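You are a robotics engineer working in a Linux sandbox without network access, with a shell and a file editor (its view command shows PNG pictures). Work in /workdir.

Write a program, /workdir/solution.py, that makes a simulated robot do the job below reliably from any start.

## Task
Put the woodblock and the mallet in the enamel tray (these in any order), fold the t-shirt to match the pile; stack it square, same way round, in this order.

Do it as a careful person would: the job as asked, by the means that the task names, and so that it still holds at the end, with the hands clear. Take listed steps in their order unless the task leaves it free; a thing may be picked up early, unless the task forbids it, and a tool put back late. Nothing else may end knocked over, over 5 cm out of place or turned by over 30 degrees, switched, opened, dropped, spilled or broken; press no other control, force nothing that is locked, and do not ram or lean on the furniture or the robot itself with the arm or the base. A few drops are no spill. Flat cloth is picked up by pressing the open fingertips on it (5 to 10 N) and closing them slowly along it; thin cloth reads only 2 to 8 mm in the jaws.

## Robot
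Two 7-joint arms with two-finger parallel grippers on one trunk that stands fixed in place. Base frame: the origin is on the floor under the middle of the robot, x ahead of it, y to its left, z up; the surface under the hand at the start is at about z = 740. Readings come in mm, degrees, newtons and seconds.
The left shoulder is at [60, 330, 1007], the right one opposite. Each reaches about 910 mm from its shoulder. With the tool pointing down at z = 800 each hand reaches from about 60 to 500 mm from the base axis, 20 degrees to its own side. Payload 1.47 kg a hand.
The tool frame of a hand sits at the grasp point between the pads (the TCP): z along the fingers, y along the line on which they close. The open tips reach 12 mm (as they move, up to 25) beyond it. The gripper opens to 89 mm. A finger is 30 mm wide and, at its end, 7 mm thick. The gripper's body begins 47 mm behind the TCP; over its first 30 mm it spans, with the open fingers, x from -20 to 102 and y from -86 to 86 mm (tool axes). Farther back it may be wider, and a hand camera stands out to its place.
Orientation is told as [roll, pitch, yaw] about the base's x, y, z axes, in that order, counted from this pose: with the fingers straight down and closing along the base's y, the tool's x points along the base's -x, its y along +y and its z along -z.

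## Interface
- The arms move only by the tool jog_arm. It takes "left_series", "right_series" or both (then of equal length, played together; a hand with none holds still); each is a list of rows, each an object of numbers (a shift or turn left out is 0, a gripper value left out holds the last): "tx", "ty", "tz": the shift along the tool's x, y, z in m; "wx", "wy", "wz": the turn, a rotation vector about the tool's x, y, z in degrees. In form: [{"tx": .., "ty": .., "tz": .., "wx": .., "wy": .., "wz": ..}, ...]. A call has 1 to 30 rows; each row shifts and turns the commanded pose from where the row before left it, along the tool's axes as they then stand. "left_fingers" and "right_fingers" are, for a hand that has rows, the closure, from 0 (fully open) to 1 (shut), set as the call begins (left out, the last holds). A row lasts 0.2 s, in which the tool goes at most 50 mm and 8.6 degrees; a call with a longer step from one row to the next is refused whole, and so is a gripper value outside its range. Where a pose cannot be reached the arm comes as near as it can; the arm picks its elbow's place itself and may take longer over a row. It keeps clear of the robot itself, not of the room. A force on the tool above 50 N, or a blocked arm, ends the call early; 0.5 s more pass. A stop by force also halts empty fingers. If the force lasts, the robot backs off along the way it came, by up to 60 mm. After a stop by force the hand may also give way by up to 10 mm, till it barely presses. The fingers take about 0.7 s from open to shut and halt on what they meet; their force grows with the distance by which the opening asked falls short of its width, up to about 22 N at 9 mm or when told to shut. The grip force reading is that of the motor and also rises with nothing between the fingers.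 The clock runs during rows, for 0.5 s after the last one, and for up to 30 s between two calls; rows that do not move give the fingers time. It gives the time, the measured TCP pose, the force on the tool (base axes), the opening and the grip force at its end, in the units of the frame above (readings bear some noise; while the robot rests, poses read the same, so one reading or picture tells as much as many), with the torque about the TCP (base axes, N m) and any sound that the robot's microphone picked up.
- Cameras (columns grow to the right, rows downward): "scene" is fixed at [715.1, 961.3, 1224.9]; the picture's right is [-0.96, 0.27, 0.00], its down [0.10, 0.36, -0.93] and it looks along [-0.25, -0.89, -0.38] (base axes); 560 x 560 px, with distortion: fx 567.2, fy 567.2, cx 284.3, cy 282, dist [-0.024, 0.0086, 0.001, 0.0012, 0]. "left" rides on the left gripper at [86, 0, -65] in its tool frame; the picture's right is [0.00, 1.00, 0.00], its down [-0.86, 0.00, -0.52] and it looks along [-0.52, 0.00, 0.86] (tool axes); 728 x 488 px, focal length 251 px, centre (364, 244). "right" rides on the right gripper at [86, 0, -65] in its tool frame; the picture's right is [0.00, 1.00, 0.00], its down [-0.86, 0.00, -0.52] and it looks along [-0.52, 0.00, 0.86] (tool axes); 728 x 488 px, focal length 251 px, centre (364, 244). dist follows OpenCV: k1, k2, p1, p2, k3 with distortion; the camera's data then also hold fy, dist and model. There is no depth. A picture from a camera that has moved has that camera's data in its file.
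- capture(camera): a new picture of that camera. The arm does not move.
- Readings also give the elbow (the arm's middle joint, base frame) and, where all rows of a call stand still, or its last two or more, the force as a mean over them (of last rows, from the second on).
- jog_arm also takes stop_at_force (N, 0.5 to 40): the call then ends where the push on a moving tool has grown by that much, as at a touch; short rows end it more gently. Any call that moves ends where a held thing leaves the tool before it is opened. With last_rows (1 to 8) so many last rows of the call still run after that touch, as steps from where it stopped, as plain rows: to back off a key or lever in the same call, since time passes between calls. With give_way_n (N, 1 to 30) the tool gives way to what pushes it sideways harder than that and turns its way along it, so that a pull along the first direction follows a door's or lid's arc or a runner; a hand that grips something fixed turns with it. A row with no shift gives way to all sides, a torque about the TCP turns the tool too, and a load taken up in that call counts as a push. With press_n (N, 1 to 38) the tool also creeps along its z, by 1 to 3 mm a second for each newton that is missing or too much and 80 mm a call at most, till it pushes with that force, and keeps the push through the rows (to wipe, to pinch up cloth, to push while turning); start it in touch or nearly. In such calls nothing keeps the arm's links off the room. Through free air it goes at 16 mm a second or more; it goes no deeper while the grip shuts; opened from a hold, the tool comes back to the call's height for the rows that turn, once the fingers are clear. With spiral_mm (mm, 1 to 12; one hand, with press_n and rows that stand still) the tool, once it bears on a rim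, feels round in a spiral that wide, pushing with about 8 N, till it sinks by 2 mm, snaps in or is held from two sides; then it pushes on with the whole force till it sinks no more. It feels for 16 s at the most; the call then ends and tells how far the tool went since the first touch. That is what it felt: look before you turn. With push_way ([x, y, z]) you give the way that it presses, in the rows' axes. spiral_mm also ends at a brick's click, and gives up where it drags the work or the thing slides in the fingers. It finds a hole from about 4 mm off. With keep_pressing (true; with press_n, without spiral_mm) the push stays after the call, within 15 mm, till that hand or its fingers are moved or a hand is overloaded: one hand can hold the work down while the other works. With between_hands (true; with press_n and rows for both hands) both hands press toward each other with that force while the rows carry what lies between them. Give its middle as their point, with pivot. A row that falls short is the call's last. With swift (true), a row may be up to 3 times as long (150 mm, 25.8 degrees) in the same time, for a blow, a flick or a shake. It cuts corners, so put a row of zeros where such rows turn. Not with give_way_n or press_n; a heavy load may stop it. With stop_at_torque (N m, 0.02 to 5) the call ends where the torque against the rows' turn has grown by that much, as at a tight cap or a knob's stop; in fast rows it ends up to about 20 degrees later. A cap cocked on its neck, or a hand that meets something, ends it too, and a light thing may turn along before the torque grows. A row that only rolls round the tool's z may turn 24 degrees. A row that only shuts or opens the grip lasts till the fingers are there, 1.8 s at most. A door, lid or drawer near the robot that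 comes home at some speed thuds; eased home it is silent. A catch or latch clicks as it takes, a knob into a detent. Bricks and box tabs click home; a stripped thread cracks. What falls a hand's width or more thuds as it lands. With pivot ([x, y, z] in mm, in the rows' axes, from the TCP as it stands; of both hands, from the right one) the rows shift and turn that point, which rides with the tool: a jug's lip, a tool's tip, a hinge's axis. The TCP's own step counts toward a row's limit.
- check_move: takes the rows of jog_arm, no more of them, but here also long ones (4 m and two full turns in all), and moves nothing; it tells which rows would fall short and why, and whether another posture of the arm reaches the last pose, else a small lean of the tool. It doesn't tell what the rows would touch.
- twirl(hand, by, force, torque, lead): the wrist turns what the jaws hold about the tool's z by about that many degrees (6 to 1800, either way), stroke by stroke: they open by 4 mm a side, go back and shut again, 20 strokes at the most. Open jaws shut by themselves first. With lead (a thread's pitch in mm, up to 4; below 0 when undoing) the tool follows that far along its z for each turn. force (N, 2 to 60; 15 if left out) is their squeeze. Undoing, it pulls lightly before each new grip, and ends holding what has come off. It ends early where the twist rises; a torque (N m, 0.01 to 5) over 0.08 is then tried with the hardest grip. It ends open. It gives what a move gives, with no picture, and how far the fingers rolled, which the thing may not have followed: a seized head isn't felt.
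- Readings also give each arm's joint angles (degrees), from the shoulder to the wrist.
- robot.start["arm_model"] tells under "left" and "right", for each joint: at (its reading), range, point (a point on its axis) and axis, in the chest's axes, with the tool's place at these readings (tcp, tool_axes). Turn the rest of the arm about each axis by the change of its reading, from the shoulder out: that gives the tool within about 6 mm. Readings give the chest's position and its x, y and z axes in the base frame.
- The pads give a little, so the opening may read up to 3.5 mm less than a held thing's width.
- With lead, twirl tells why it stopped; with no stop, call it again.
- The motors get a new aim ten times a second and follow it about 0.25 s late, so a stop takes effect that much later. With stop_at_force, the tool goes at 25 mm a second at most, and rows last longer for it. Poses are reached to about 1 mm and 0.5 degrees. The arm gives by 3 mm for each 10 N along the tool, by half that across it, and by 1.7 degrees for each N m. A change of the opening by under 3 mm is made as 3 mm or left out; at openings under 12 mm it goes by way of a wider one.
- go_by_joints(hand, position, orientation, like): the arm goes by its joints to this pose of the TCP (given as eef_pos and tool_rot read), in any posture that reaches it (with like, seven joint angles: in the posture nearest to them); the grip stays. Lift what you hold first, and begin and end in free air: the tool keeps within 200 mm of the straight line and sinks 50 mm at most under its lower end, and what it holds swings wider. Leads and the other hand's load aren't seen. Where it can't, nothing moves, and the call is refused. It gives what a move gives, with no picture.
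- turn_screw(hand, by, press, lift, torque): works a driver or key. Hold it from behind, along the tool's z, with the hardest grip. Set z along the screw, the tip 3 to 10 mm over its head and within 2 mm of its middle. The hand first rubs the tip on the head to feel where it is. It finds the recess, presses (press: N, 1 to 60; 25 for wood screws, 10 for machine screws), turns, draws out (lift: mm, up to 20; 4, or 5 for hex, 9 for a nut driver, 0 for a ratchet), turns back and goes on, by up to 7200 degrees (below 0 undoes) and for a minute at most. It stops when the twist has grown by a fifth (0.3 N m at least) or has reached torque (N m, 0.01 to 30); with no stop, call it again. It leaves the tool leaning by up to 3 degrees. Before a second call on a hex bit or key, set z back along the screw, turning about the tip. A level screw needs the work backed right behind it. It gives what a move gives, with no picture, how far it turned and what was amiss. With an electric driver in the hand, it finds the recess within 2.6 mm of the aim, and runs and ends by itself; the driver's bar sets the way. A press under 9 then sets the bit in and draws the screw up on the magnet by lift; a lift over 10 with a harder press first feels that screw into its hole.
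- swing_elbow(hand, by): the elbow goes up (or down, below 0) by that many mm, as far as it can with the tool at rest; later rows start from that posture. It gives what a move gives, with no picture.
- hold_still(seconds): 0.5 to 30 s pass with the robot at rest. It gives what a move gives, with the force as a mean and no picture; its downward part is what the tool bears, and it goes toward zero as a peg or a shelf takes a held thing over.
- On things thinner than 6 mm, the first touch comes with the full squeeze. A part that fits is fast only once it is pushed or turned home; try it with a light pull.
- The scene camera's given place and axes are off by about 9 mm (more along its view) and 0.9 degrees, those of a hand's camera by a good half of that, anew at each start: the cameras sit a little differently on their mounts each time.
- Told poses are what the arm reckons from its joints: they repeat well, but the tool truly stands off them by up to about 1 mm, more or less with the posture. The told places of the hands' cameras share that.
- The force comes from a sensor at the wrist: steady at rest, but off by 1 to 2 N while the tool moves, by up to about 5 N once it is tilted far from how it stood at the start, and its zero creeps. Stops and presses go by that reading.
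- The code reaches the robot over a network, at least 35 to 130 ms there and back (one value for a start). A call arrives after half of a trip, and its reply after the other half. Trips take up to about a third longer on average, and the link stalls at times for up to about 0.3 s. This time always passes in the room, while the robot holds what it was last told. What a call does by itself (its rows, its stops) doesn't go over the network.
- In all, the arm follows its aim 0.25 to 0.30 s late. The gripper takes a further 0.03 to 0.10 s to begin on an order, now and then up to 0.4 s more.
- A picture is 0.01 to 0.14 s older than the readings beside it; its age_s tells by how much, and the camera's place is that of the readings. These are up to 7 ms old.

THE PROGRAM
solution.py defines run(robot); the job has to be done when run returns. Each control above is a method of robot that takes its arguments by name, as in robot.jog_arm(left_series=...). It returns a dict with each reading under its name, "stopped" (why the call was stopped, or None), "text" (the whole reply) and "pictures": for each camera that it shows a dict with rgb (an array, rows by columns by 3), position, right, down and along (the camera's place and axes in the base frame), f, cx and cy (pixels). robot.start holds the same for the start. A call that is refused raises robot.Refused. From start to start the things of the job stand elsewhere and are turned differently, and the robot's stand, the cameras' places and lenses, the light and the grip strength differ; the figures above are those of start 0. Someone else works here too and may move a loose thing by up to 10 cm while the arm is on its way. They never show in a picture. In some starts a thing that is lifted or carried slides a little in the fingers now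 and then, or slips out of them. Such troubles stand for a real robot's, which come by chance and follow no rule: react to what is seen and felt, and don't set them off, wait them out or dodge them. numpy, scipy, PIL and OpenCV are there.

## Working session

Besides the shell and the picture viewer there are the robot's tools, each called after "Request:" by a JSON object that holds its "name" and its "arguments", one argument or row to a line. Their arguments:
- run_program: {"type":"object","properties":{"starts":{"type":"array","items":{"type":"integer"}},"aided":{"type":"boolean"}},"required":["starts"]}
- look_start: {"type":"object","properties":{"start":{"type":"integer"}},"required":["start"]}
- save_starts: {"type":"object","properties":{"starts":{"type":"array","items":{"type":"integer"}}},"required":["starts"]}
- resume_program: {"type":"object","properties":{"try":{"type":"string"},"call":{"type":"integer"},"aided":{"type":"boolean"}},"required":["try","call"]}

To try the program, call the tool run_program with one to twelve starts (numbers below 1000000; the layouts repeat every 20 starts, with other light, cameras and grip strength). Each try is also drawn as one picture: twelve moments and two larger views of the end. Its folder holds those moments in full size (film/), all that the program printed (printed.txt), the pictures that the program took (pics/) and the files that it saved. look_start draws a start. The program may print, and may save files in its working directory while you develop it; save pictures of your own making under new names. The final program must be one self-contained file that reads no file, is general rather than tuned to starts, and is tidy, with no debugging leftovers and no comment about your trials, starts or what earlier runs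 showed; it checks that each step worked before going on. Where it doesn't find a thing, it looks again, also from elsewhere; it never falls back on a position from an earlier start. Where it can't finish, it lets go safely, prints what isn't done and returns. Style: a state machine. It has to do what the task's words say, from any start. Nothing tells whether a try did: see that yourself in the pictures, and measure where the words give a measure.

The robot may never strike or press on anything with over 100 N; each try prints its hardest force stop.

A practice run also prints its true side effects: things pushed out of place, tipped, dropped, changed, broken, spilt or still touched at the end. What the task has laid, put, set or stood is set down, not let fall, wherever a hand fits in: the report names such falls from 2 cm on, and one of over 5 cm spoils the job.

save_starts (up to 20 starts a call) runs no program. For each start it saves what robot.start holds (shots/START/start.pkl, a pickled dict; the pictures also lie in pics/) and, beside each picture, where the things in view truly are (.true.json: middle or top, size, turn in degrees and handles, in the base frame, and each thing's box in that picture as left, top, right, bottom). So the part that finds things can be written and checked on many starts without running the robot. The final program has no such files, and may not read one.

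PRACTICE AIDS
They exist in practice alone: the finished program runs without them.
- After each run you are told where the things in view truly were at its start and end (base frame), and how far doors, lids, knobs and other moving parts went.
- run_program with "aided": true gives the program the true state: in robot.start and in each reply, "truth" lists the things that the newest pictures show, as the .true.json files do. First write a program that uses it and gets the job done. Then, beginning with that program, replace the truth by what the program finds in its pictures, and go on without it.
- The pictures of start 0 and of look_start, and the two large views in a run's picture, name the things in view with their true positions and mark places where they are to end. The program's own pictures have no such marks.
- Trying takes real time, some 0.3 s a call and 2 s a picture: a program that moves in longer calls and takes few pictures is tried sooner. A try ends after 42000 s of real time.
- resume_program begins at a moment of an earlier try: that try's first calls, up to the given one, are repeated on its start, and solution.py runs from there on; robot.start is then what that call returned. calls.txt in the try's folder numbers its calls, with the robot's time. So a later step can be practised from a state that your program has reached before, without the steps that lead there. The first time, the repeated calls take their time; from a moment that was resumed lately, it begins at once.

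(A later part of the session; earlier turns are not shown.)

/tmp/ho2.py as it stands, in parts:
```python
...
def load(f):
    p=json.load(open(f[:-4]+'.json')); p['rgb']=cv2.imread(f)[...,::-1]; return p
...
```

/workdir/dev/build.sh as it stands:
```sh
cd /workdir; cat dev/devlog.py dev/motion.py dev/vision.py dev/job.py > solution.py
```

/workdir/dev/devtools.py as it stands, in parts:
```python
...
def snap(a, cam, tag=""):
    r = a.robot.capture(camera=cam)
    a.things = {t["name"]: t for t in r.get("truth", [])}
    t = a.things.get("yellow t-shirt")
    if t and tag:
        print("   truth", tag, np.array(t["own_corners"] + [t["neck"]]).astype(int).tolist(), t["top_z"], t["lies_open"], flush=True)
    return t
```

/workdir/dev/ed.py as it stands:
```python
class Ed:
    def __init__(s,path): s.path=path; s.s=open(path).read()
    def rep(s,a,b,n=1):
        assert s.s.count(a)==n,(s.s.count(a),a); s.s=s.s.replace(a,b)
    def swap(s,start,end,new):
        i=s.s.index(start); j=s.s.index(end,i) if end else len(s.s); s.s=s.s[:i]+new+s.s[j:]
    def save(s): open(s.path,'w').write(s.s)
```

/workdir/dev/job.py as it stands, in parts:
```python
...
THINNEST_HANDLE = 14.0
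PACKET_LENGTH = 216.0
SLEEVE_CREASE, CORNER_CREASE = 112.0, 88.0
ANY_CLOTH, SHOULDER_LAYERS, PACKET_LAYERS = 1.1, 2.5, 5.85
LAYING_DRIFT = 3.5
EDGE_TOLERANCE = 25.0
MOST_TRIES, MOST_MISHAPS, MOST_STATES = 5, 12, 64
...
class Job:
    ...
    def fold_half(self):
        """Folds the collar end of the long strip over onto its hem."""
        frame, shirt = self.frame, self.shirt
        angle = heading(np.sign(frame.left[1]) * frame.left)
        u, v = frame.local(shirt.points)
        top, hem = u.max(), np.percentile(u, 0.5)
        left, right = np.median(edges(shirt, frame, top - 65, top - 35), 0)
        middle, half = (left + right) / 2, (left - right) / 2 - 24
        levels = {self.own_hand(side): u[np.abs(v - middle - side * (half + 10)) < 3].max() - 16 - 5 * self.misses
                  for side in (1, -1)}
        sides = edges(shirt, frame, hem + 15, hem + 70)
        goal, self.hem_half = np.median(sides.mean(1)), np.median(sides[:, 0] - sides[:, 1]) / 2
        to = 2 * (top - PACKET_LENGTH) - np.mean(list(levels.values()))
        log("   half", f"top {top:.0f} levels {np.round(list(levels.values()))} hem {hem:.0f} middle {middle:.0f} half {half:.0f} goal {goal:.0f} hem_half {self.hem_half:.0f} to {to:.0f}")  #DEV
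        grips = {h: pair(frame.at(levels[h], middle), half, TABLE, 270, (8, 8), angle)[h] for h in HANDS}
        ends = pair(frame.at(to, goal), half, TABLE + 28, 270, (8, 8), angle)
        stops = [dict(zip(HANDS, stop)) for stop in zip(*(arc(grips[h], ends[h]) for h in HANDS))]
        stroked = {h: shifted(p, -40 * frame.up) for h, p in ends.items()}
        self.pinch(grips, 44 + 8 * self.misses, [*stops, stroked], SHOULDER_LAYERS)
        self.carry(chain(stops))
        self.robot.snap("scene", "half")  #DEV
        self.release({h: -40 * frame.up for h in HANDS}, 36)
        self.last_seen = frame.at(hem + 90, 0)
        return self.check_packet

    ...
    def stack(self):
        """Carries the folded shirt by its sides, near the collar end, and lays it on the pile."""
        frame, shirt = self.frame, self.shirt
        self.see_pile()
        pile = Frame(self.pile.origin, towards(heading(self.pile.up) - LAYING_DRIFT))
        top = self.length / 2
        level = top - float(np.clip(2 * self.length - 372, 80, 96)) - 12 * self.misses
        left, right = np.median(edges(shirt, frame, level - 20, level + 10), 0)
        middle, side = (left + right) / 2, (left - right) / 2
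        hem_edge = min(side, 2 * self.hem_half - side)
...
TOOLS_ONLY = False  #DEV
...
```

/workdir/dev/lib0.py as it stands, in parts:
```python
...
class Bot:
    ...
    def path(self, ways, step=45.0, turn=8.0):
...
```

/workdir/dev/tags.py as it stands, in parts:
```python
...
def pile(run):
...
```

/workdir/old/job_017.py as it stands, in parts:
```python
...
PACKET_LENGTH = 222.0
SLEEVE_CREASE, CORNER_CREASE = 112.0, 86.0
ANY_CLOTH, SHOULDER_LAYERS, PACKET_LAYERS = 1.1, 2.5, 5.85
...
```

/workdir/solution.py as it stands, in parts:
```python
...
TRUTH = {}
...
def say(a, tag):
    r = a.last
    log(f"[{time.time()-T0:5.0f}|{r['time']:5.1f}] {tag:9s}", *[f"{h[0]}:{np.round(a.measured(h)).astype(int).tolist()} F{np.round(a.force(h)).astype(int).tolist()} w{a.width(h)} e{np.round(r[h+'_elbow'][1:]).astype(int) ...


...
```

View /tmp/seq.png

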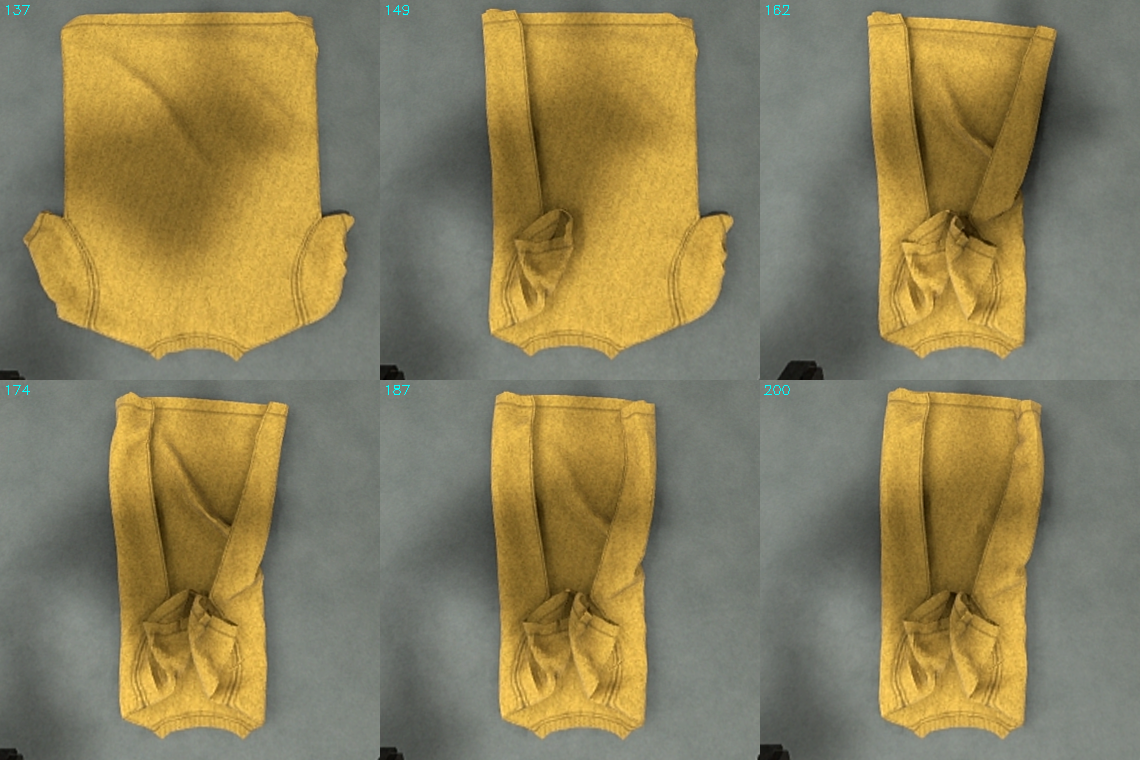

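```bash
cd /workdir; ls -l --time-style=full-iso runs/020_start161/solution.py runs/020_*/printed.txt | awk '{print $6,$7,$9}' | cut -c1-70 | sed -n '1,4p;13p'; tail -qn3 runs/020_start161/dev.log | head -3; grep -h "release" runs/020_start16[15]/dev.log | tail -1 | cut -c1-30
python3 - <<'E'
import sys; sys.path.insert(0,'dev')
from ed import Ed
e=Ed('dev/job.py')
e.rep('PACKET_LENGTH = 216.0','PACKET_LENGTH = 219.0')
e.rep('112.0, 88.0','112.0, 86.0')
e.rep('LAYING_DRIFT = 3.5\n','FOLDING_DRIFT, LAYING_DRIFT = 3.0, 3.5\n')
e.rep('''        goal, self.hem_half = np.median(sides.mean(1)), np.median(sides[:, 0] - sides[:, 1]) / 2
''','''        goal = np.median(sides.mean(1)) + FOLDING_DRIFT
        self.hem_half = np.median(sides[:, 0] - sides[:, 1]) / 2
''')
e.rep('''        """Carries the folded shirt by its sides, near the collar end, and lays it on the pile."""''','''        """Carries the folded shirt by its sides, where the pinch takes in the hem layer too, and lays it on the pile."""''')
e.save()
E
python3 dev/final.py; python3 -m py_compile solution.py && grep -c "DEV\|TRUTH\|say(\|snap(\|TOOLS_ONLY" solution.py; timeout 500 python3 dev/mock3.py 5 2>&1 | tail -2; cp solution.py old/solution_021.py
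```

```text
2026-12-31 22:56:38.779782951 runs/020_start161/printed.txt
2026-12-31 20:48:50.481486420 runs/020_start161/solution.py
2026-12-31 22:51:35.035796591 runs/020_start162/printed.txt
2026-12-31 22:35:56.035838761 runs/020_start163/printed.txt
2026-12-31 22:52:06.375795184 runs/020_start180/printed.txt
   truth end own [[507,-366,791],[488,-438,790],[464,-428,786],[444,-350,791],[539,-400,783]] top 820.0 rect [[328,-471],[531,-485],[546,-315],[350,-282]]
   end [ 6. 14.] fill 0.88
   pic 221 scene end
[ 7015|316.4] release   l:[402
0
5 robot time 275 calls 132 pics 25 cpu 12
     survey wall 18 (7, [433, -166, 1068])
```

Request:
{"name": "run_program", "arguments": {
  "starts": [181,182,183,184,185,186,187,188,189,190,191,192]
}}

```text
start 181: the program ran to its end; ended at 310 s after 193 calls; force stops 0; side effects: none; picture: runs/021_start181/film.png
truly, at the start (base frame, mm): woodblock middle [318.0, 261.0, 765.0], turned -63.0 degrees; tray top [473.0, 467.0, 744.0], turned -68.0 degrees; mallet middle [529.0, 252.0, 760.0], turned 118.0 degrees; yellow t-shirt middle [488.0, 7.0, 771.0], its own corners (two of the hem, then the upper outer ends) [[565.0, 14.0, 741.0], [493.0, 4.0, 741.0], [437.0, 108.0, 741.0], [542.0, -68.0, 741.0]], the middle of its top edge [403.0, 31.0, 745.0], 21% lying open; folded yellow t-shirt middle [439.0, -394.0, 771.0], turned -97.0 degrees; folded yellow t-shirt middle [449.0, -398.0, 750.0], turned -99.0 degrees; enamel tray middle [473.0, 467.0, 752.0], turned -68.0 degrees
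truly, at the end (base frame, mm): woodblock middle [526.0, 457.0, 769.0], turned -68.0 degrees; tray top [473.0, 467.0, 744.0], turned -68.0 degrees; mallet middle [464.0, 498.0, 764.0], turned 111.0 degrees; yellow t-shirt middle [423.0, -393.0, 794.0], its own corners (two of the hem, then the upper outer ends) [[496.0, -379.0, 790.0], [464.0, -432.0, 789.0], [442.0, -418.0, 792.0], [433.0, -366.0, 792.0]], the middle of its top edge [543.0, -398.0, 783.0], 29% lying open; enamel tray middle [473.0, 467.0, 752.0], turned -68.0 degrees; folded yellow t-shirt middle [439.0, -394.0, 771.0], turned -97.0 degrees; folded yellow t-shirt middle [449.0, -398.0, 750.0], turned -99.0 degrees
done

start 182: the program ran to its end; ended at 364 s after 212 calls; force stops 0; side effects: none; picture: runs/021_start182/film.png
truly, at the start (base frame, mm): woodblock middle [330.0, 213.0, 765.0], turned 137.0 degrees; tray top [445.0, 386.0, 744.0], turned -93.0 degrees; mallet middle [609.0, 206.0, 760.0], turned 58.0 degrees; yellow t-shirt middle [488.0, -43.0, 771.0], its own corners (two of the hem, then the upper outer ends) [[565.0, -36.0, 741.0], [493.0, -46.0, 741.0], [437.0, 58.0, 741.0], [542.0, -118.0, 741.0]], the middle of its top edge [403.0, -19.0, 745.0], 21% lying open; enamel tray middle [445.0, 386.0, 752.0], turned -93.0 degrees; folded yellow t-shirt middle [428.0, -379.0, 771.0], turned -79.0 degrees; folded yellow t-shirt middle [438.0, -367.0, 750.0], turned -82.0 degrees
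truly, at the end (base frame, mm): woodblock middle [486.0, 353.0, 769.0], turned 86.0 degrees; tray top [446.0, 385.0, 744.0], turned -94.0 degrees; mallet middle [450.0, 424.0, 764.0], turned 83.0 degrees; yellow t-shirt middle [418.0, -376.0, 794.0], its own corners (two of the hem, then the upper outer ends) [[481.0, -335.0, 792.0], [487.0, -413.0, 791.0], [421.0, -434.0, 791.0], [431.0, -311.0, 790.0]], the middle of its top edge [519.0, -339.0, 783.0], 29% lying open; enamel tray middle [446.0, 385.0, 752.0], turned -94.0 degrees; folded yellow t-shirt middle [428.0, -379.0, 771.0], turned -79.0 degrees; folded yellow t-shirt middle [438.0, -367.0, 750.0], turned -82.0 degrees
the mallet has slid in the fingers
inspect: a thing is nowhere to be seen
done

start 183: the program ran to its end; ended at 293 s after 193 calls; force stops 0; side effects: none; picture: runs/021_start183/film.png
truly, at the start (base frame, mm): woodblock middle [322.0, 293.0, 765.0], turned 92.0 degrees; tray top [477.0, 525.0, 744.0], turned -90.0 degrees; mallet middle [475.0, 303.0, 760.0], turned 133.0 degrees; yellow t-shirt middle [488.0, 57.0, 771.0], its own corners (two of the hem, then the upper outer ends) [[565.0, 64.0, 741.0], [493.0, 54.0, 741.0], [437.0, 158.0, 741.0], [542.0, -18.0, 741.0]], the middle of its top edge [403.0, 81.0, 745.0], 21% lying open; folded yellow t-shirt middle [463.0, -288.0, 771.0], turned -80.0 degrees; folded yellow t-shirt middle [474.0, -276.0, 750.0], turned -83.0 degrees
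truly, at the end (base frame, mm): woodblock middle [521.0, 495.0, 769.0], turned 88.0 degrees; tray top [477.0, 525.0, 744.0], turned -90.0 degrees; mallet middle [479.0, 560.0, 764.0], turned 89.0 degrees; yellow t-shirt middle [452.0, -293.0, 794.0], its own corners (two of the hem, then the upper outer ends) [[511.0, -254.0, 791.0], [501.0, -300.0, 789.0], [478.0, -311.0, 798.0], [484.0, -270.0, 788.0]], the middle of its top edge [562.0, -278.0, 783.0], 28% lying open; folded yellow t-shirt middle [463.0, -288.0, 771.0], turned -80.0 degrees; enamel tray middle [477.0, 525.0, 752.0], turned -90.0 degrees; folded yellow t-shirt middle [474.0, -276.0, 750.0], turned -83.0 degrees
done

start 184: the program ran to its end; ended at 285 s after 180 calls; force stops 0; side effects: none; picture: runs/021_start184/film.png
truly, at the start (base frame, mm): woodblock middle [441.0, 156.0, 765.0], turned -122.0 degrees; tray top [479.0, 340.0, 744.0], turned -73.0 degrees; mallet middle [636.0, 159.0, 760.0], turned 67.0 degrees; yellow t-shirt middle [542.0, -67.0, 771.0], its own corners (two of the hem, then the upper outer ends) [[465.0, -74.0, 741.0], [537.0, -64.0, 741.0], [593.0, -168.0, 741.0], [488.0, 9.0, 741.0]], the middle of its top edge [627.0, -91.0, 745.0], 20% lying open; folded yellow t-shirt middle [489.0, -463.0, 771.0], turned -94.0 degrees; folded yellow t-shirt middle [499.0, -463.0, 750.0], turned -96.0 degrees; enamel tray middle [479.0, 340.0, 752.0], turned -73.0 degrees
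truly, at the end (base frame, mm): woodblock middle [533.0, 326.0, 769.0], turned -72.0 degrees; tray top [479.0, 340.0, 744.0], turned -73.0 degrees; mallet middle [472.0, 371.0, 764.0], turned 107.0 degrees; yellow t-shirt middle [477.0, -469.0, 794.0], its own corners (two of the hem, then the upper outer ends) [[527.0, -444.0, 790.0], [536.0, -537.0, 791.0], [509.0, -503.0, 787.0], [516.0, -440.0, 790.0]], the middle of its top edge [590.0, -473.0, 783.0], 29% lying open; enamel tray middle [479.0, 340.0, 752.0], turned -73.0 degrees; folded yellow t-shirt middle [489.0, -463.0, 771.0], turned -94.0 degrees; folded yellow t-shirt middle [499.0, -463.0, 750.0], turned -96.0 degrees
done

start 185: the program ran to its end; ended at 299 s after 184 calls; force stops 0; side effects: none; picture: runs/021_start185/film.png
truly, at the start (base frame, mm): woodblock middle [327.0, 236.0, 765.0], turned -157.0 degrees; tray top [365.0, 470.0, 744.0], turned -102.0 degrees; mallet middle [525.0, 239.0, 760.0], turned 74.0 degrees; yellow t-shirt middle [442.0, 33.0, 771.0], its own corners (two of the hem, then the upper outer ends) [[365.0, 26.0, 741.0], [437.0, 36.0, 741.0], [493.0, -68.0, 741.0], [388.0, 108.0, 741.0]], the middle of its top edge [527.0, 9.0, 745.0], 20% lying open; folded yellow t-shirt middle [364.0, -358.0, 771.0], turned -87.0 degrees; folded yellow t-shirt middle [375.0, -353.0, 750.0], turned -90.0 degrees; enamel tray middle [365.0, 470.0, 752.0], turned -102.0 degrees
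truly, at the end (base frame, mm): woodblock middle [402.0, 431.0, 769.0], turned -102.0 degrees; tray top [365.0, 470.0, 744.0], turned -102.0 degrees; mallet middle [372.0, 503.0, 764.0], turned 78.0 degrees; yellow t-shirt middle [351.0, -363.0, 795.0], its own corners (two of the hem, then the upper outer ends) [[403.0, -335.0, 789.0], [393.0, -377.0, 790.0], [388.0, -400.0, 794.0], [381.0, -322.0, 790.0]], the middle of its top edge [468.0, -374.0, 783.0], 27% lying open; folded yellow t-shirt middle [366.0, -358.0, 771.0], turned -87.0 degrees; enamel tray middle [365.0, 470.0, 752.0], turned -102.0 degrees; folded yellow t-shirt middle [378.0, -352.0, 750.0], turned -89.0 degrees; washing tub middle [674.0, -334.0, 782.0], turned -93.0 degrees
done

start 186: the program ran to its end; ended at 307 s after 197 calls; force stops 0; side effects: none; picture: runs/021_start186/film.png
truly, at the start (base frame, mm): woodblock middle [328.0, 285.0, 765.0], turned -99.0 degrees; tray top [376.0, 508.0, 744.0], turned -83.0 degrees; mallet middle [545.0, 320.0, 760.0], turned -128.0 degrees; yellow t-shirt middle [438.0, 57.0, 771.0], its own corners (two of the hem, then the upper outer ends) [[515.0, 64.0, 741.0], [443.0, 54.0, 741.0], [387.0, 158.0, 741.0], [492.0, -18.0, 741.0]], the middle of its top edge [353.0, 81.0, 745.0], 21% lying open; folded yellow t-shirt middle [400.0, -361.0, 771.0], turned -91.0 degrees; folded yellow t-shirt middle [410.0, -359.0, 750.0], turned -93.0 degrees; enamel tray middle [376.0, 508.0, 752.0], turned -83.0 degrees
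truly, at the end (base frame, mm): woodblock middle [334.0, 476.0, 769.0], turned -84.0 degrees; tray top [376.0, 508.0, 744.0], turned -83.0 degrees; mallet middle [373.0, 545.0, 764.0], turned -84.0 degrees; yellow t-shirt middle [391.0, -355.0, 794.0], its own corners (two of the hem, then the upper outer ends) [[464.0, -313.0, 791.0], [445.0, -385.0, 794.0], [413.0, -383.0, 796.0], [416.0, -321.0, 791.0]], the middle of its top edge [509.0, -353.0, 783.0], 29% lying open; folded yellow t-shirt middle [400.0, -361.0, 771.0], turned -91.0 degrees; enamel tray middle [376.0, 508.0, 752.0], turned -83.0 degrees; folded yellow t-shirt middle [410.0, -359.0, 750.0], turned -93.0 degrees
put_away: the mallet slipped or caught on something
done

start 187: the program ran to its end; ended at 276 s after 174 calls; force stops 0; side effects: none; picture: runs/021_start187/film.png
truly, at the start (base frame, mm): woodblock middle [339.0, 265.0, 765.0], turned -19.0 degrees; tray top [425.0, 469.0, 744.0], turned -107.0 degrees; mallet middle [466.0, 239.0, 760.0], turned 30.0 degrees; yellow t-shirt middle [438.0, 7.0, 771.0], its own corners (two of the hem, then the upper outer ends) [[515.0, 14.0, 741.0], [443.0, 4.0, 741.0], [387.0, 108.0, 741.0], [492.0, -68.0, 741.0]], the middle of its top edge [353.0, 31.0, 745.0], 21% lying open; folded yellow t-shirt middle [456.0, -321.0, 771.0], turned -89.0 degrees; folded yellow t-shirt middle [466.0, -318.0, 750.0], turned -92.0 degrees; enamel tray middle [425.0, 469.0, 752.0], turned -107.0 degrees
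truly, at the end (base frame, mm): woodblock middle [459.0, 428.0, 769.0], turned -106.0 degrees; tray top [425.0, 469.0, 744.0], turned -107.0 degrees; mallet middle [432.0, 502.0, 764.0], turned 73.0 degrees; yellow t-shirt middle [447.0, -321.0, 793.0], its own corners (two of the hem, then the upper outer ends) [[530.0, -260.0, 789.0], [489.0, -370.0, 792.0], [469.0, -436.0, 795.0], [474.0, -306.0, 787.0]], the middle of its top edge [561.0, -310.0, 783.0], 31% lying open; enamel tray middle [425.0, 469.0, 752.0], turned -107.0 degrees; folded yellow t-shirt middle [456.0, -321.0, 771.0], turned -89.0 degrees; folded yellow t-shirt middle [466.0, -318.0, 750.0], turned -92.0 degrees
not done: stack it square on the pile

start 188: the program ran to its end; ended at 327 s after 211 calls; force stops 0; side effects: none; picture: runs/021_start188/film.png
truly, at the start (base frame, mm): woodblock middle [301.0, 141.0, 765.0], turned 91.0 degrees; tray top [420.0, 337.0, 744.0], turned -92.0 degrees; mallet middle [512.0, 154.0, 760.0], turned 127.0 degrees; yellow t-shirt middle [442.0, -67.0, 771.0], its own corners (two of the hem, then the upper outer ends) [[365.0, -74.0, 741.0], [437.0, -64.0, 741.0], [493.0, -168.0, 741.0], [388.0, 9.0, 741.0]], the middle of its top edge [527.0, -91.0, 745.0], 20% lying open; folded yellow t-shirt middle [393.0, -419.0, 771.0], turned -84.0 degrees; folded yellow t-shirt middle [405.0, -411.0, 750.0], turned -87.0 degrees; enamel tray middle [420.0, 337.0, 752.0], turned -92.0 degrees; washing tub middle [722.0, -396.0, 782.0], turned -70.0 degrees
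truly, at the end (base frame, mm): woodblock middle [461.0, 302.0, 769.0], turned 88.0 degrees; mallet middle [423.0, 368.0, 764.0], turned 87.0 degrees; yellow t-shirt middle [381.0, -428.0, 794.0], its own corners (two of the hem, then the upper outer ends) [[434.0, -396.0, 791.0], [441.0, -477.0, 791.0], [415.0, -483.0, 790.0], [402.0, -419.0, 793.0]], the middle of its top edge [492.0, -423.0, 783.0], 29% lying open; enamel tray middle [420.0, 337.0, 752.0], turned -92.0 degrees; folded yellow t-shirt middle [394.0, -419.0, 771.0], turned -84.0 degrees; folded yellow t-shirt middle [406.0, -411.0, 750.0], turned -87.0 degrees
put_away: the mallet is not in the fingers
put_away: the woodblock slipped or caught on something
done

start 189: the program ran to its end; ended at 342 s after 214 calls; force stops 0; side effects: none; picture: runs/021_start189/film.png
truly, at the start (base frame, mm): woodblock middle [404.0, 242.0, 765.0], turned -31.0 degrees; tray top [482.0, 417.0, 744.0], turned -104.0 degrees; mallet middle [573.0, 207.0, 760.0], turned -58.0 degrees; yellow t-shirt middle [538.0, -43.0, 771.0], its own corners (two of the hem, then the upper outer ends) [[615.0, -36.0, 741.0], [543.0, -46.0, 741.0], [487.0, 58.0, 741.0], [592.0, -118.0, 741.0]], the middle of its top edge [453.0, -19.0, 745.0], 21% lying open
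truly, at the end (base frame, mm): woodblock middle [431.0, 401.0, 769.0], turned -104.0 degrees; tray top [482.0, 417.0, 744.0], turned -104.0 degrees; mallet middle [490.0, 452.0, 764.0], turned -103.0 degrees; yellow t-shirt middle [454.0, -440.0, 795.0], its own corners (two of the hem, then the upper outer ends) [[511.0, -391.0, 793.0], [504.0, -457.0, 789.0], [494.0, -489.0, 790.0], [463.0, -418.0, 790.0]], the middle of its top edge [572.0, -441.0, 783.0], 28% lying open; enamel tray middle [482.0, 417.0, 752.0], turned -104.0 degrees; folded yellow t-shirt middle [470.0, -435.0, 771.0], turned -89.0 degrees; folded yellow t-shirt middle [480.0, -431.0, 750.0], turned -91.0 degrees
put_away: the woodblock slipped or caught on something
fold_half: too little cloth in the fingers
done

start 190: the program ran to its end; ended at 278 s after 182 calls; force stops 0; side effects: none; picture: runs/021_start190/film.png
truly, at the start (base frame, mm): woodblock middle [347.0, 340.0, 765.0], turned 14.0 degrees; tray top [415.0, 513.0, 744.0], turned -96.0 degrees; mallet middle [578.0, 264.0, 760.0], turned -46.0 degrees; yellow t-shirt middle [492.0, 83.0, 771.0], its own corners (two of the hem, then the upper outer ends) [[415.0, 76.0, 741.0], [487.0, 86.0, 741.0], [543.0, -18.0, 741.0], [438.0, 158.0, 741.0]], the middle of its top edge [577.0, 59.0, 745.0], 20% lying open; folded yellow t-shirt middle [438.0, -318.0, 771.0], turned -69.0 degrees; folded yellow t-shirt middle [447.0, -310.0, 750.0], turned -72.0 degrees; enamel tray middle [415.0, 513.0, 752.0], turned -96.0 degrees
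truly, at the end (base frame, mm): woodblock middle [364.0, 489.0, 769.0], turned 84.0 degrees; tray top [415.0, 513.0, 744.0], turned -96.0 degrees; mallet middle [418.0, 547.0, 764.0], turned -95.0 degrees; yellow t-shirt middle [425.0, -325.0, 793.0], its own corners (two of the hem, then the upper outer ends) [[472.0, -239.0, 788.0], [508.0, -373.0, 791.0], [466.0, -365.0, 786.0], [443.0, -314.0, 793.0]], the middle of its top edge [539.0, -301.0, 783.0], 31% lying open; folded yellow t-shirt middle [438.0, -318.0, 771.0], turned -69.0 degrees; enamel tray middle [415.0, 513.0, 752.0], turned -96.0 degrees; folded yellow t-shirt middle [447.0, -310.0, 750.0], turned -72.0 degrees
done

start 191: the program ran to its end; ended at 300 s after 190 calls; force stops 0; side effects: none; picture: runs/021_start191/film.png
truly, at the start (base frame, mm): woodblock middle [283.0, 291.0, 765.0], turned 140.0 degrees; tray top [459.0, 484.0, 744.0], turned -93.0 degrees; mallet middle [419.0, 262.0, 760.0], turned -37.0 degrees; yellow t-shirt middle [438.0, 57.0, 771.0], its own corners (two of the hem, then the upper outer ends) [[515.0, 64.0, 741.0], [443.0, 54.0, 741.0], [387.0, 158.0, 741.0], [492.0, -18.0, 741.0]], the middle of its top edge [353.0, 81.0, 745.0], 21% lying open; folded yellow t-shirt middle [397.0, -268.0, 771.0], turned -92.0 degrees; folded yellow t-shirt middle [407.0, -267.0, 750.0], turned -95.0 degrees; enamel tray middle [459.0, 484.0, 752.0], turned -93.0 degrees
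truly, at the end (base frame, mm): woodblock middle [413.0, 457.0, 769.0], turned 87.0 degrees; tray top [459.0, 484.0, 744.0], turned -93.0 degrees; mallet middle [460.0, 515.0, 764.0], turned -93.0 degrees; yellow t-shirt middle [388.0, -261.0, 794.0], its own corners (two of the hem, then the upper outer ends) [[449.0, -237.0, 789.0], [435.0, -306.0, 787.0], [411.0, -271.0, 788.0], [425.0, -230.0, 791.0]], the middle of its top edge [501.0, -266.0, 783.0], 30% lying open; enamel tray middle [459.0, 484.0, 752.0], turned -93.0 degrees; folded yellow t-shirt middle [397.0, -268.0, 771.0], turned -92.0 degrees; folded yellow t-shirt middle [407.0, -267.0, 750.0], turned -95.0 degrees
done

start 192: the program ran to its end; ended at 297 s after 187 calls; force stops 0; side effects: none; picture: runs/021_start192/film.png
truly, at the start (base frame, mm): woodblock middle [403.0, 308.0, 765.0], turned -31.0 degrees; tray top [443.0, 528.0, 744.0], turned -89.0 degrees; mallet middle [623.0, 343.0, 760.0], turned 107.0 degrees; yellow t-shirt middle [488.0, 57.0, 771.0], its own corners (two of the hem, then the upper outer ends) [[565.0, 64.0, 741.0], [493.0, 54.0, 741.0], [437.0, 158.0, 741.0], [542.0, -18.0, 741.0]], the middle of its top edge [403.0, 81.0, 745.0], 21% lying open; folded yellow t-shirt middle [430.0, -260.0, 771.0], turned -85.0 degrees; folded yellow t-shirt middle [442.0, -252.0, 750.0], turned -87.0 degrees
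truly, at the end (base frame, mm): woodblock middle [486.0, 497.0, 769.0], turned -90.0 degrees; tray top [443.0, 528.0, 744.0], turned -89.0 degrees; mallet middle [442.0, 561.0, 764.0], turned 91.0 degrees; yellow t-shirt middle [418.0, -258.0, 793.0], its own corners (two of the hem, then the upper outer ends) [[498.0, -181.0, 783.0], [464.0, -310.0, 792.0], [441.0, -275.0, 788.0], [437.0, -231.0, 792.0]], the middle of its top edge [526.0, -254.0, 783.0], 30% lying open; folded yellow t-shirt middle [430.0, -260.0, 771.0], turned -85.0 degrees; enamel tray middle [443.0, 528.0, 752.0], turned -89.0 degrees; folded yellow t-shirt middle [442.0, -252.0, 750.0], turned -87.0 degrees
done
```

```bash
cd /workdir; python3 dev/fin.py 021 2>&1 | cut -c1-100; python3 dev/peek.py 021; python3 -c "
import numpy as np; np.set_printoptions(linewidth=200,suppress=True); print(np.round(np.load('/tmp/peek.npy')[:,[1,2,9,10,11,12,13,14,15,16,17,18,19,20]]).astype(int))"
```

```text
181 u -118 113 v -97 97 L 96 95 97 94 R -94 -95 -97 -83 size 232x197 fill 0.89 ['done']
182 u -112 108 v -99 106 L 94 98 105 105 R -85 -94 -97 -81 size 220x206 fill 0.87 ['the mallet has s
183 u -111 108 v -97 90 L 89 86 82 81 R -93 -92 -91 -97 size 219x185 fill 0.90 ['done']
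184 u -121 117 v -112 90 L 87 87 89 89 R -110 -110 -109 -100 size 239x204 fill 0.89 ['done']
185 u -117 117 v -103 92 L 89 86 81 82 R -102 -99 -96 -98 size 235x197 fill 0.87 ['done']
186 u -112 117 v -91 104 L 101 101 102 102 R -91 -88 -91 -82 size 230x196 fill 0.91 ['put_away: the 
187 u -119 121 v -119 109 L 109 106 107 108 R -93 -104 -111 -94 size 242x229 fill 0.84 ['not done: s
188 u -117 113 v -109 102 L 101 89 85 86 R -102 -105 -106 -104 size 236x206 fill 0.86 ['put_away: th
189 u -117 108 v -100 90 L 87 90 89 90 R -100 -99 -92 -92 size 227x191 fill 0.90 ['put_away: the woo
190 u -119 112 v -102 109 L 105 104 108 86 R -91 -99 -101 -100 size 231x214 fill 0.86 ['done']
191 u -111 113 v -92 106 L 105 101 99 97 R -91 -91 -91 -84 size 225x200 fill 0.89 ['done']
192 u -118 113 v -98 102 L 101 97 98 96 R -95 -94 -97 -89 size 233x201 fill 0.88 ['done']
cols: stepL stepR shoulderW midW foldW L  x (folded, turned, stacked)
21 turned 8 [  3   8 176 188 191 232] [  2   8 176 187 188 231] [ -1   8 189 196 194 228] sd [ 2  9  8 14  8  7]
21 direct 4 [ 13   3 177 192 195 234] [ 13   3 177 192 195 234] [  3   4 190 197 200 235] sd [10  5  3 12  4  3]
[[181   1   1  14 167 182 186 236   1  14 180 196 192 232]
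 [182   1 -16   1 201 187 174 219  -6   5 201 200 181 219]
 [183   1   5   0 181 185 187 226   0  -4 181 176 186 218]
 [184   0   4   7 182 194 196 230  -1   8 193 200 201 239]
 [185   0   9  -5 172 176 189 234  -3  -5 187 179 194 235]
 [186   1   7   8 169 184 184 231   0   9 184 194 194 230]
 [187   1   1  21 179 201 197 236  -1  25 204 228 208 242]
 [188   0   9   3 176 188 200 235  -3   7 193 196 206 235]
 [189   1  16  -7 173 182 185 232   1  -2 185 184 192 229]
 [190   0  28   6 176 210 196 236  20   5 187 212 199 231]
 [191   1   2  15 168 184 197 230   1   8 184 193 198 225]
 [192   1   3  16 171 190 194 236  -1   9 189 196 199 232]]
```

View /tmp/seq.png

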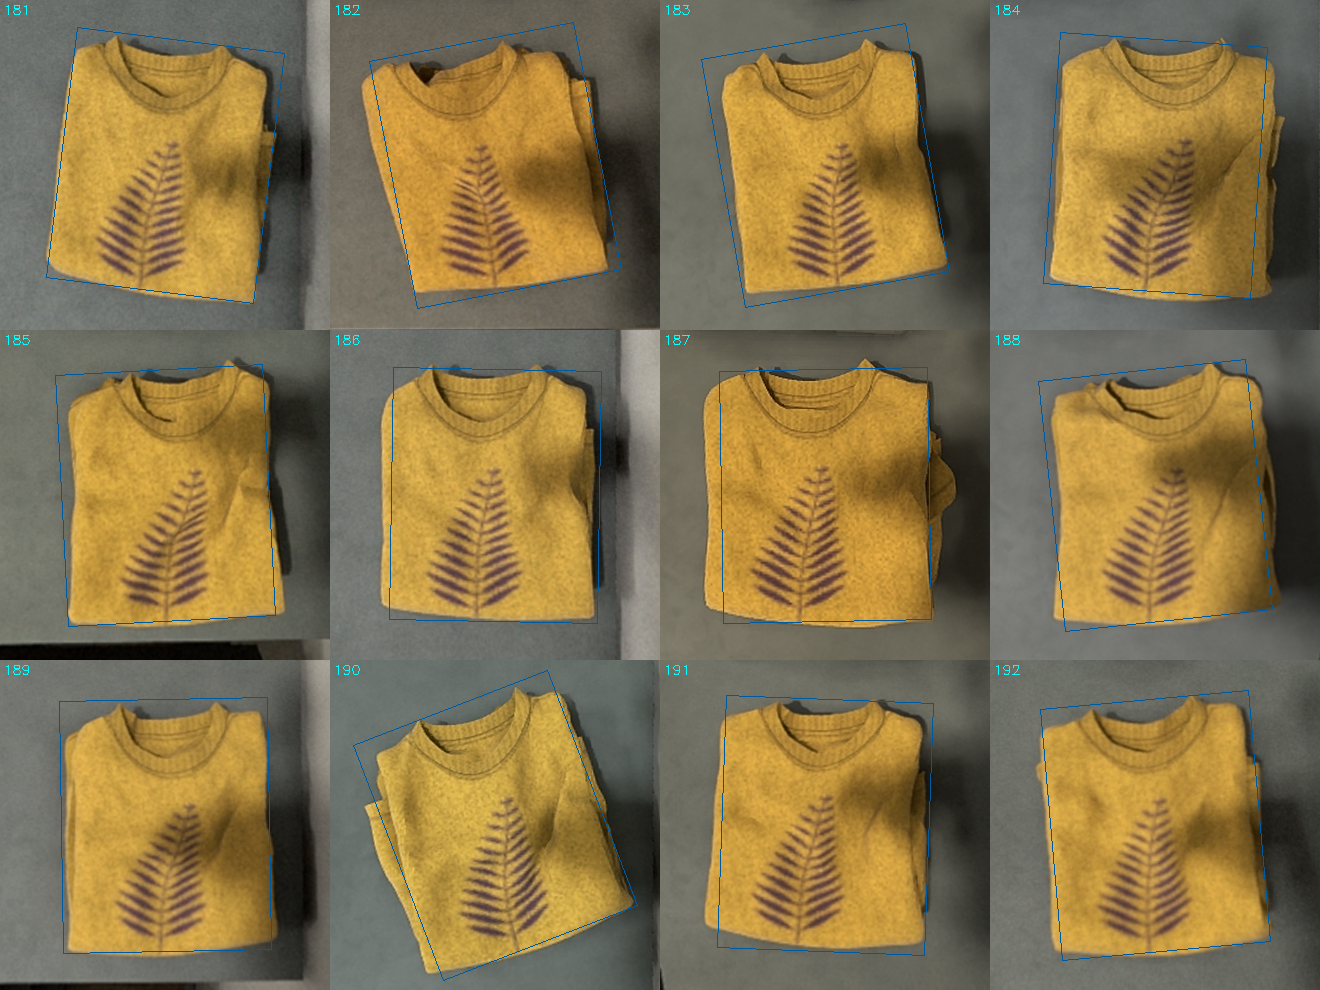

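```bash
cd /workdir; ls; wc -l dev/*.py solution.py
```

```text
__pycache__
dev
old
pics
runs
shots
solution.py
start0
    18 dev/chroma.py
    29 dev/corn.py
    57 dev/devlog.py
    17 dev/devtools.py
    52 dev/dry.py
    42 dev/e1.py
    41 dev/e2.py
   188 dev/e3.py
     7 dev/ed.py
    19 dev/fin.py
    23 dev/final.py
    14 dev/half.py
    16 dev/hem.py
   598 dev/job.py
    41 dev/k1.py
    12 dev/key.py
    21 dev/kin.py
    14 dev/lab.py
    10 dev/last.py
   119 dev/lib0.py
    36 dev/mkresume.py
    40 dev/mock.py
   112 dev/mock2.py
   113 dev/mock3.py
   257 dev/motion.py
    17 dev/mounts.py
    30 dev/peek.py
    13 dev/pk.py
    34 dev/replay.py
    21 dev/res.py
    26 dev/seq.py
    15 dev/show4.py
    17 dev/t1.py
    27 dev/t2.py
    12 dev/t3.py
    51 dev/tags.py
    10 dev/tl.py
    12 dev/tl2.py
     7 dev/tl3.py
   306 dev/vision.py
    26 dev/viz.py
    23 dev/wb.py
    18 dev/wb2.py
  1138 solution.py
  3699 total
```

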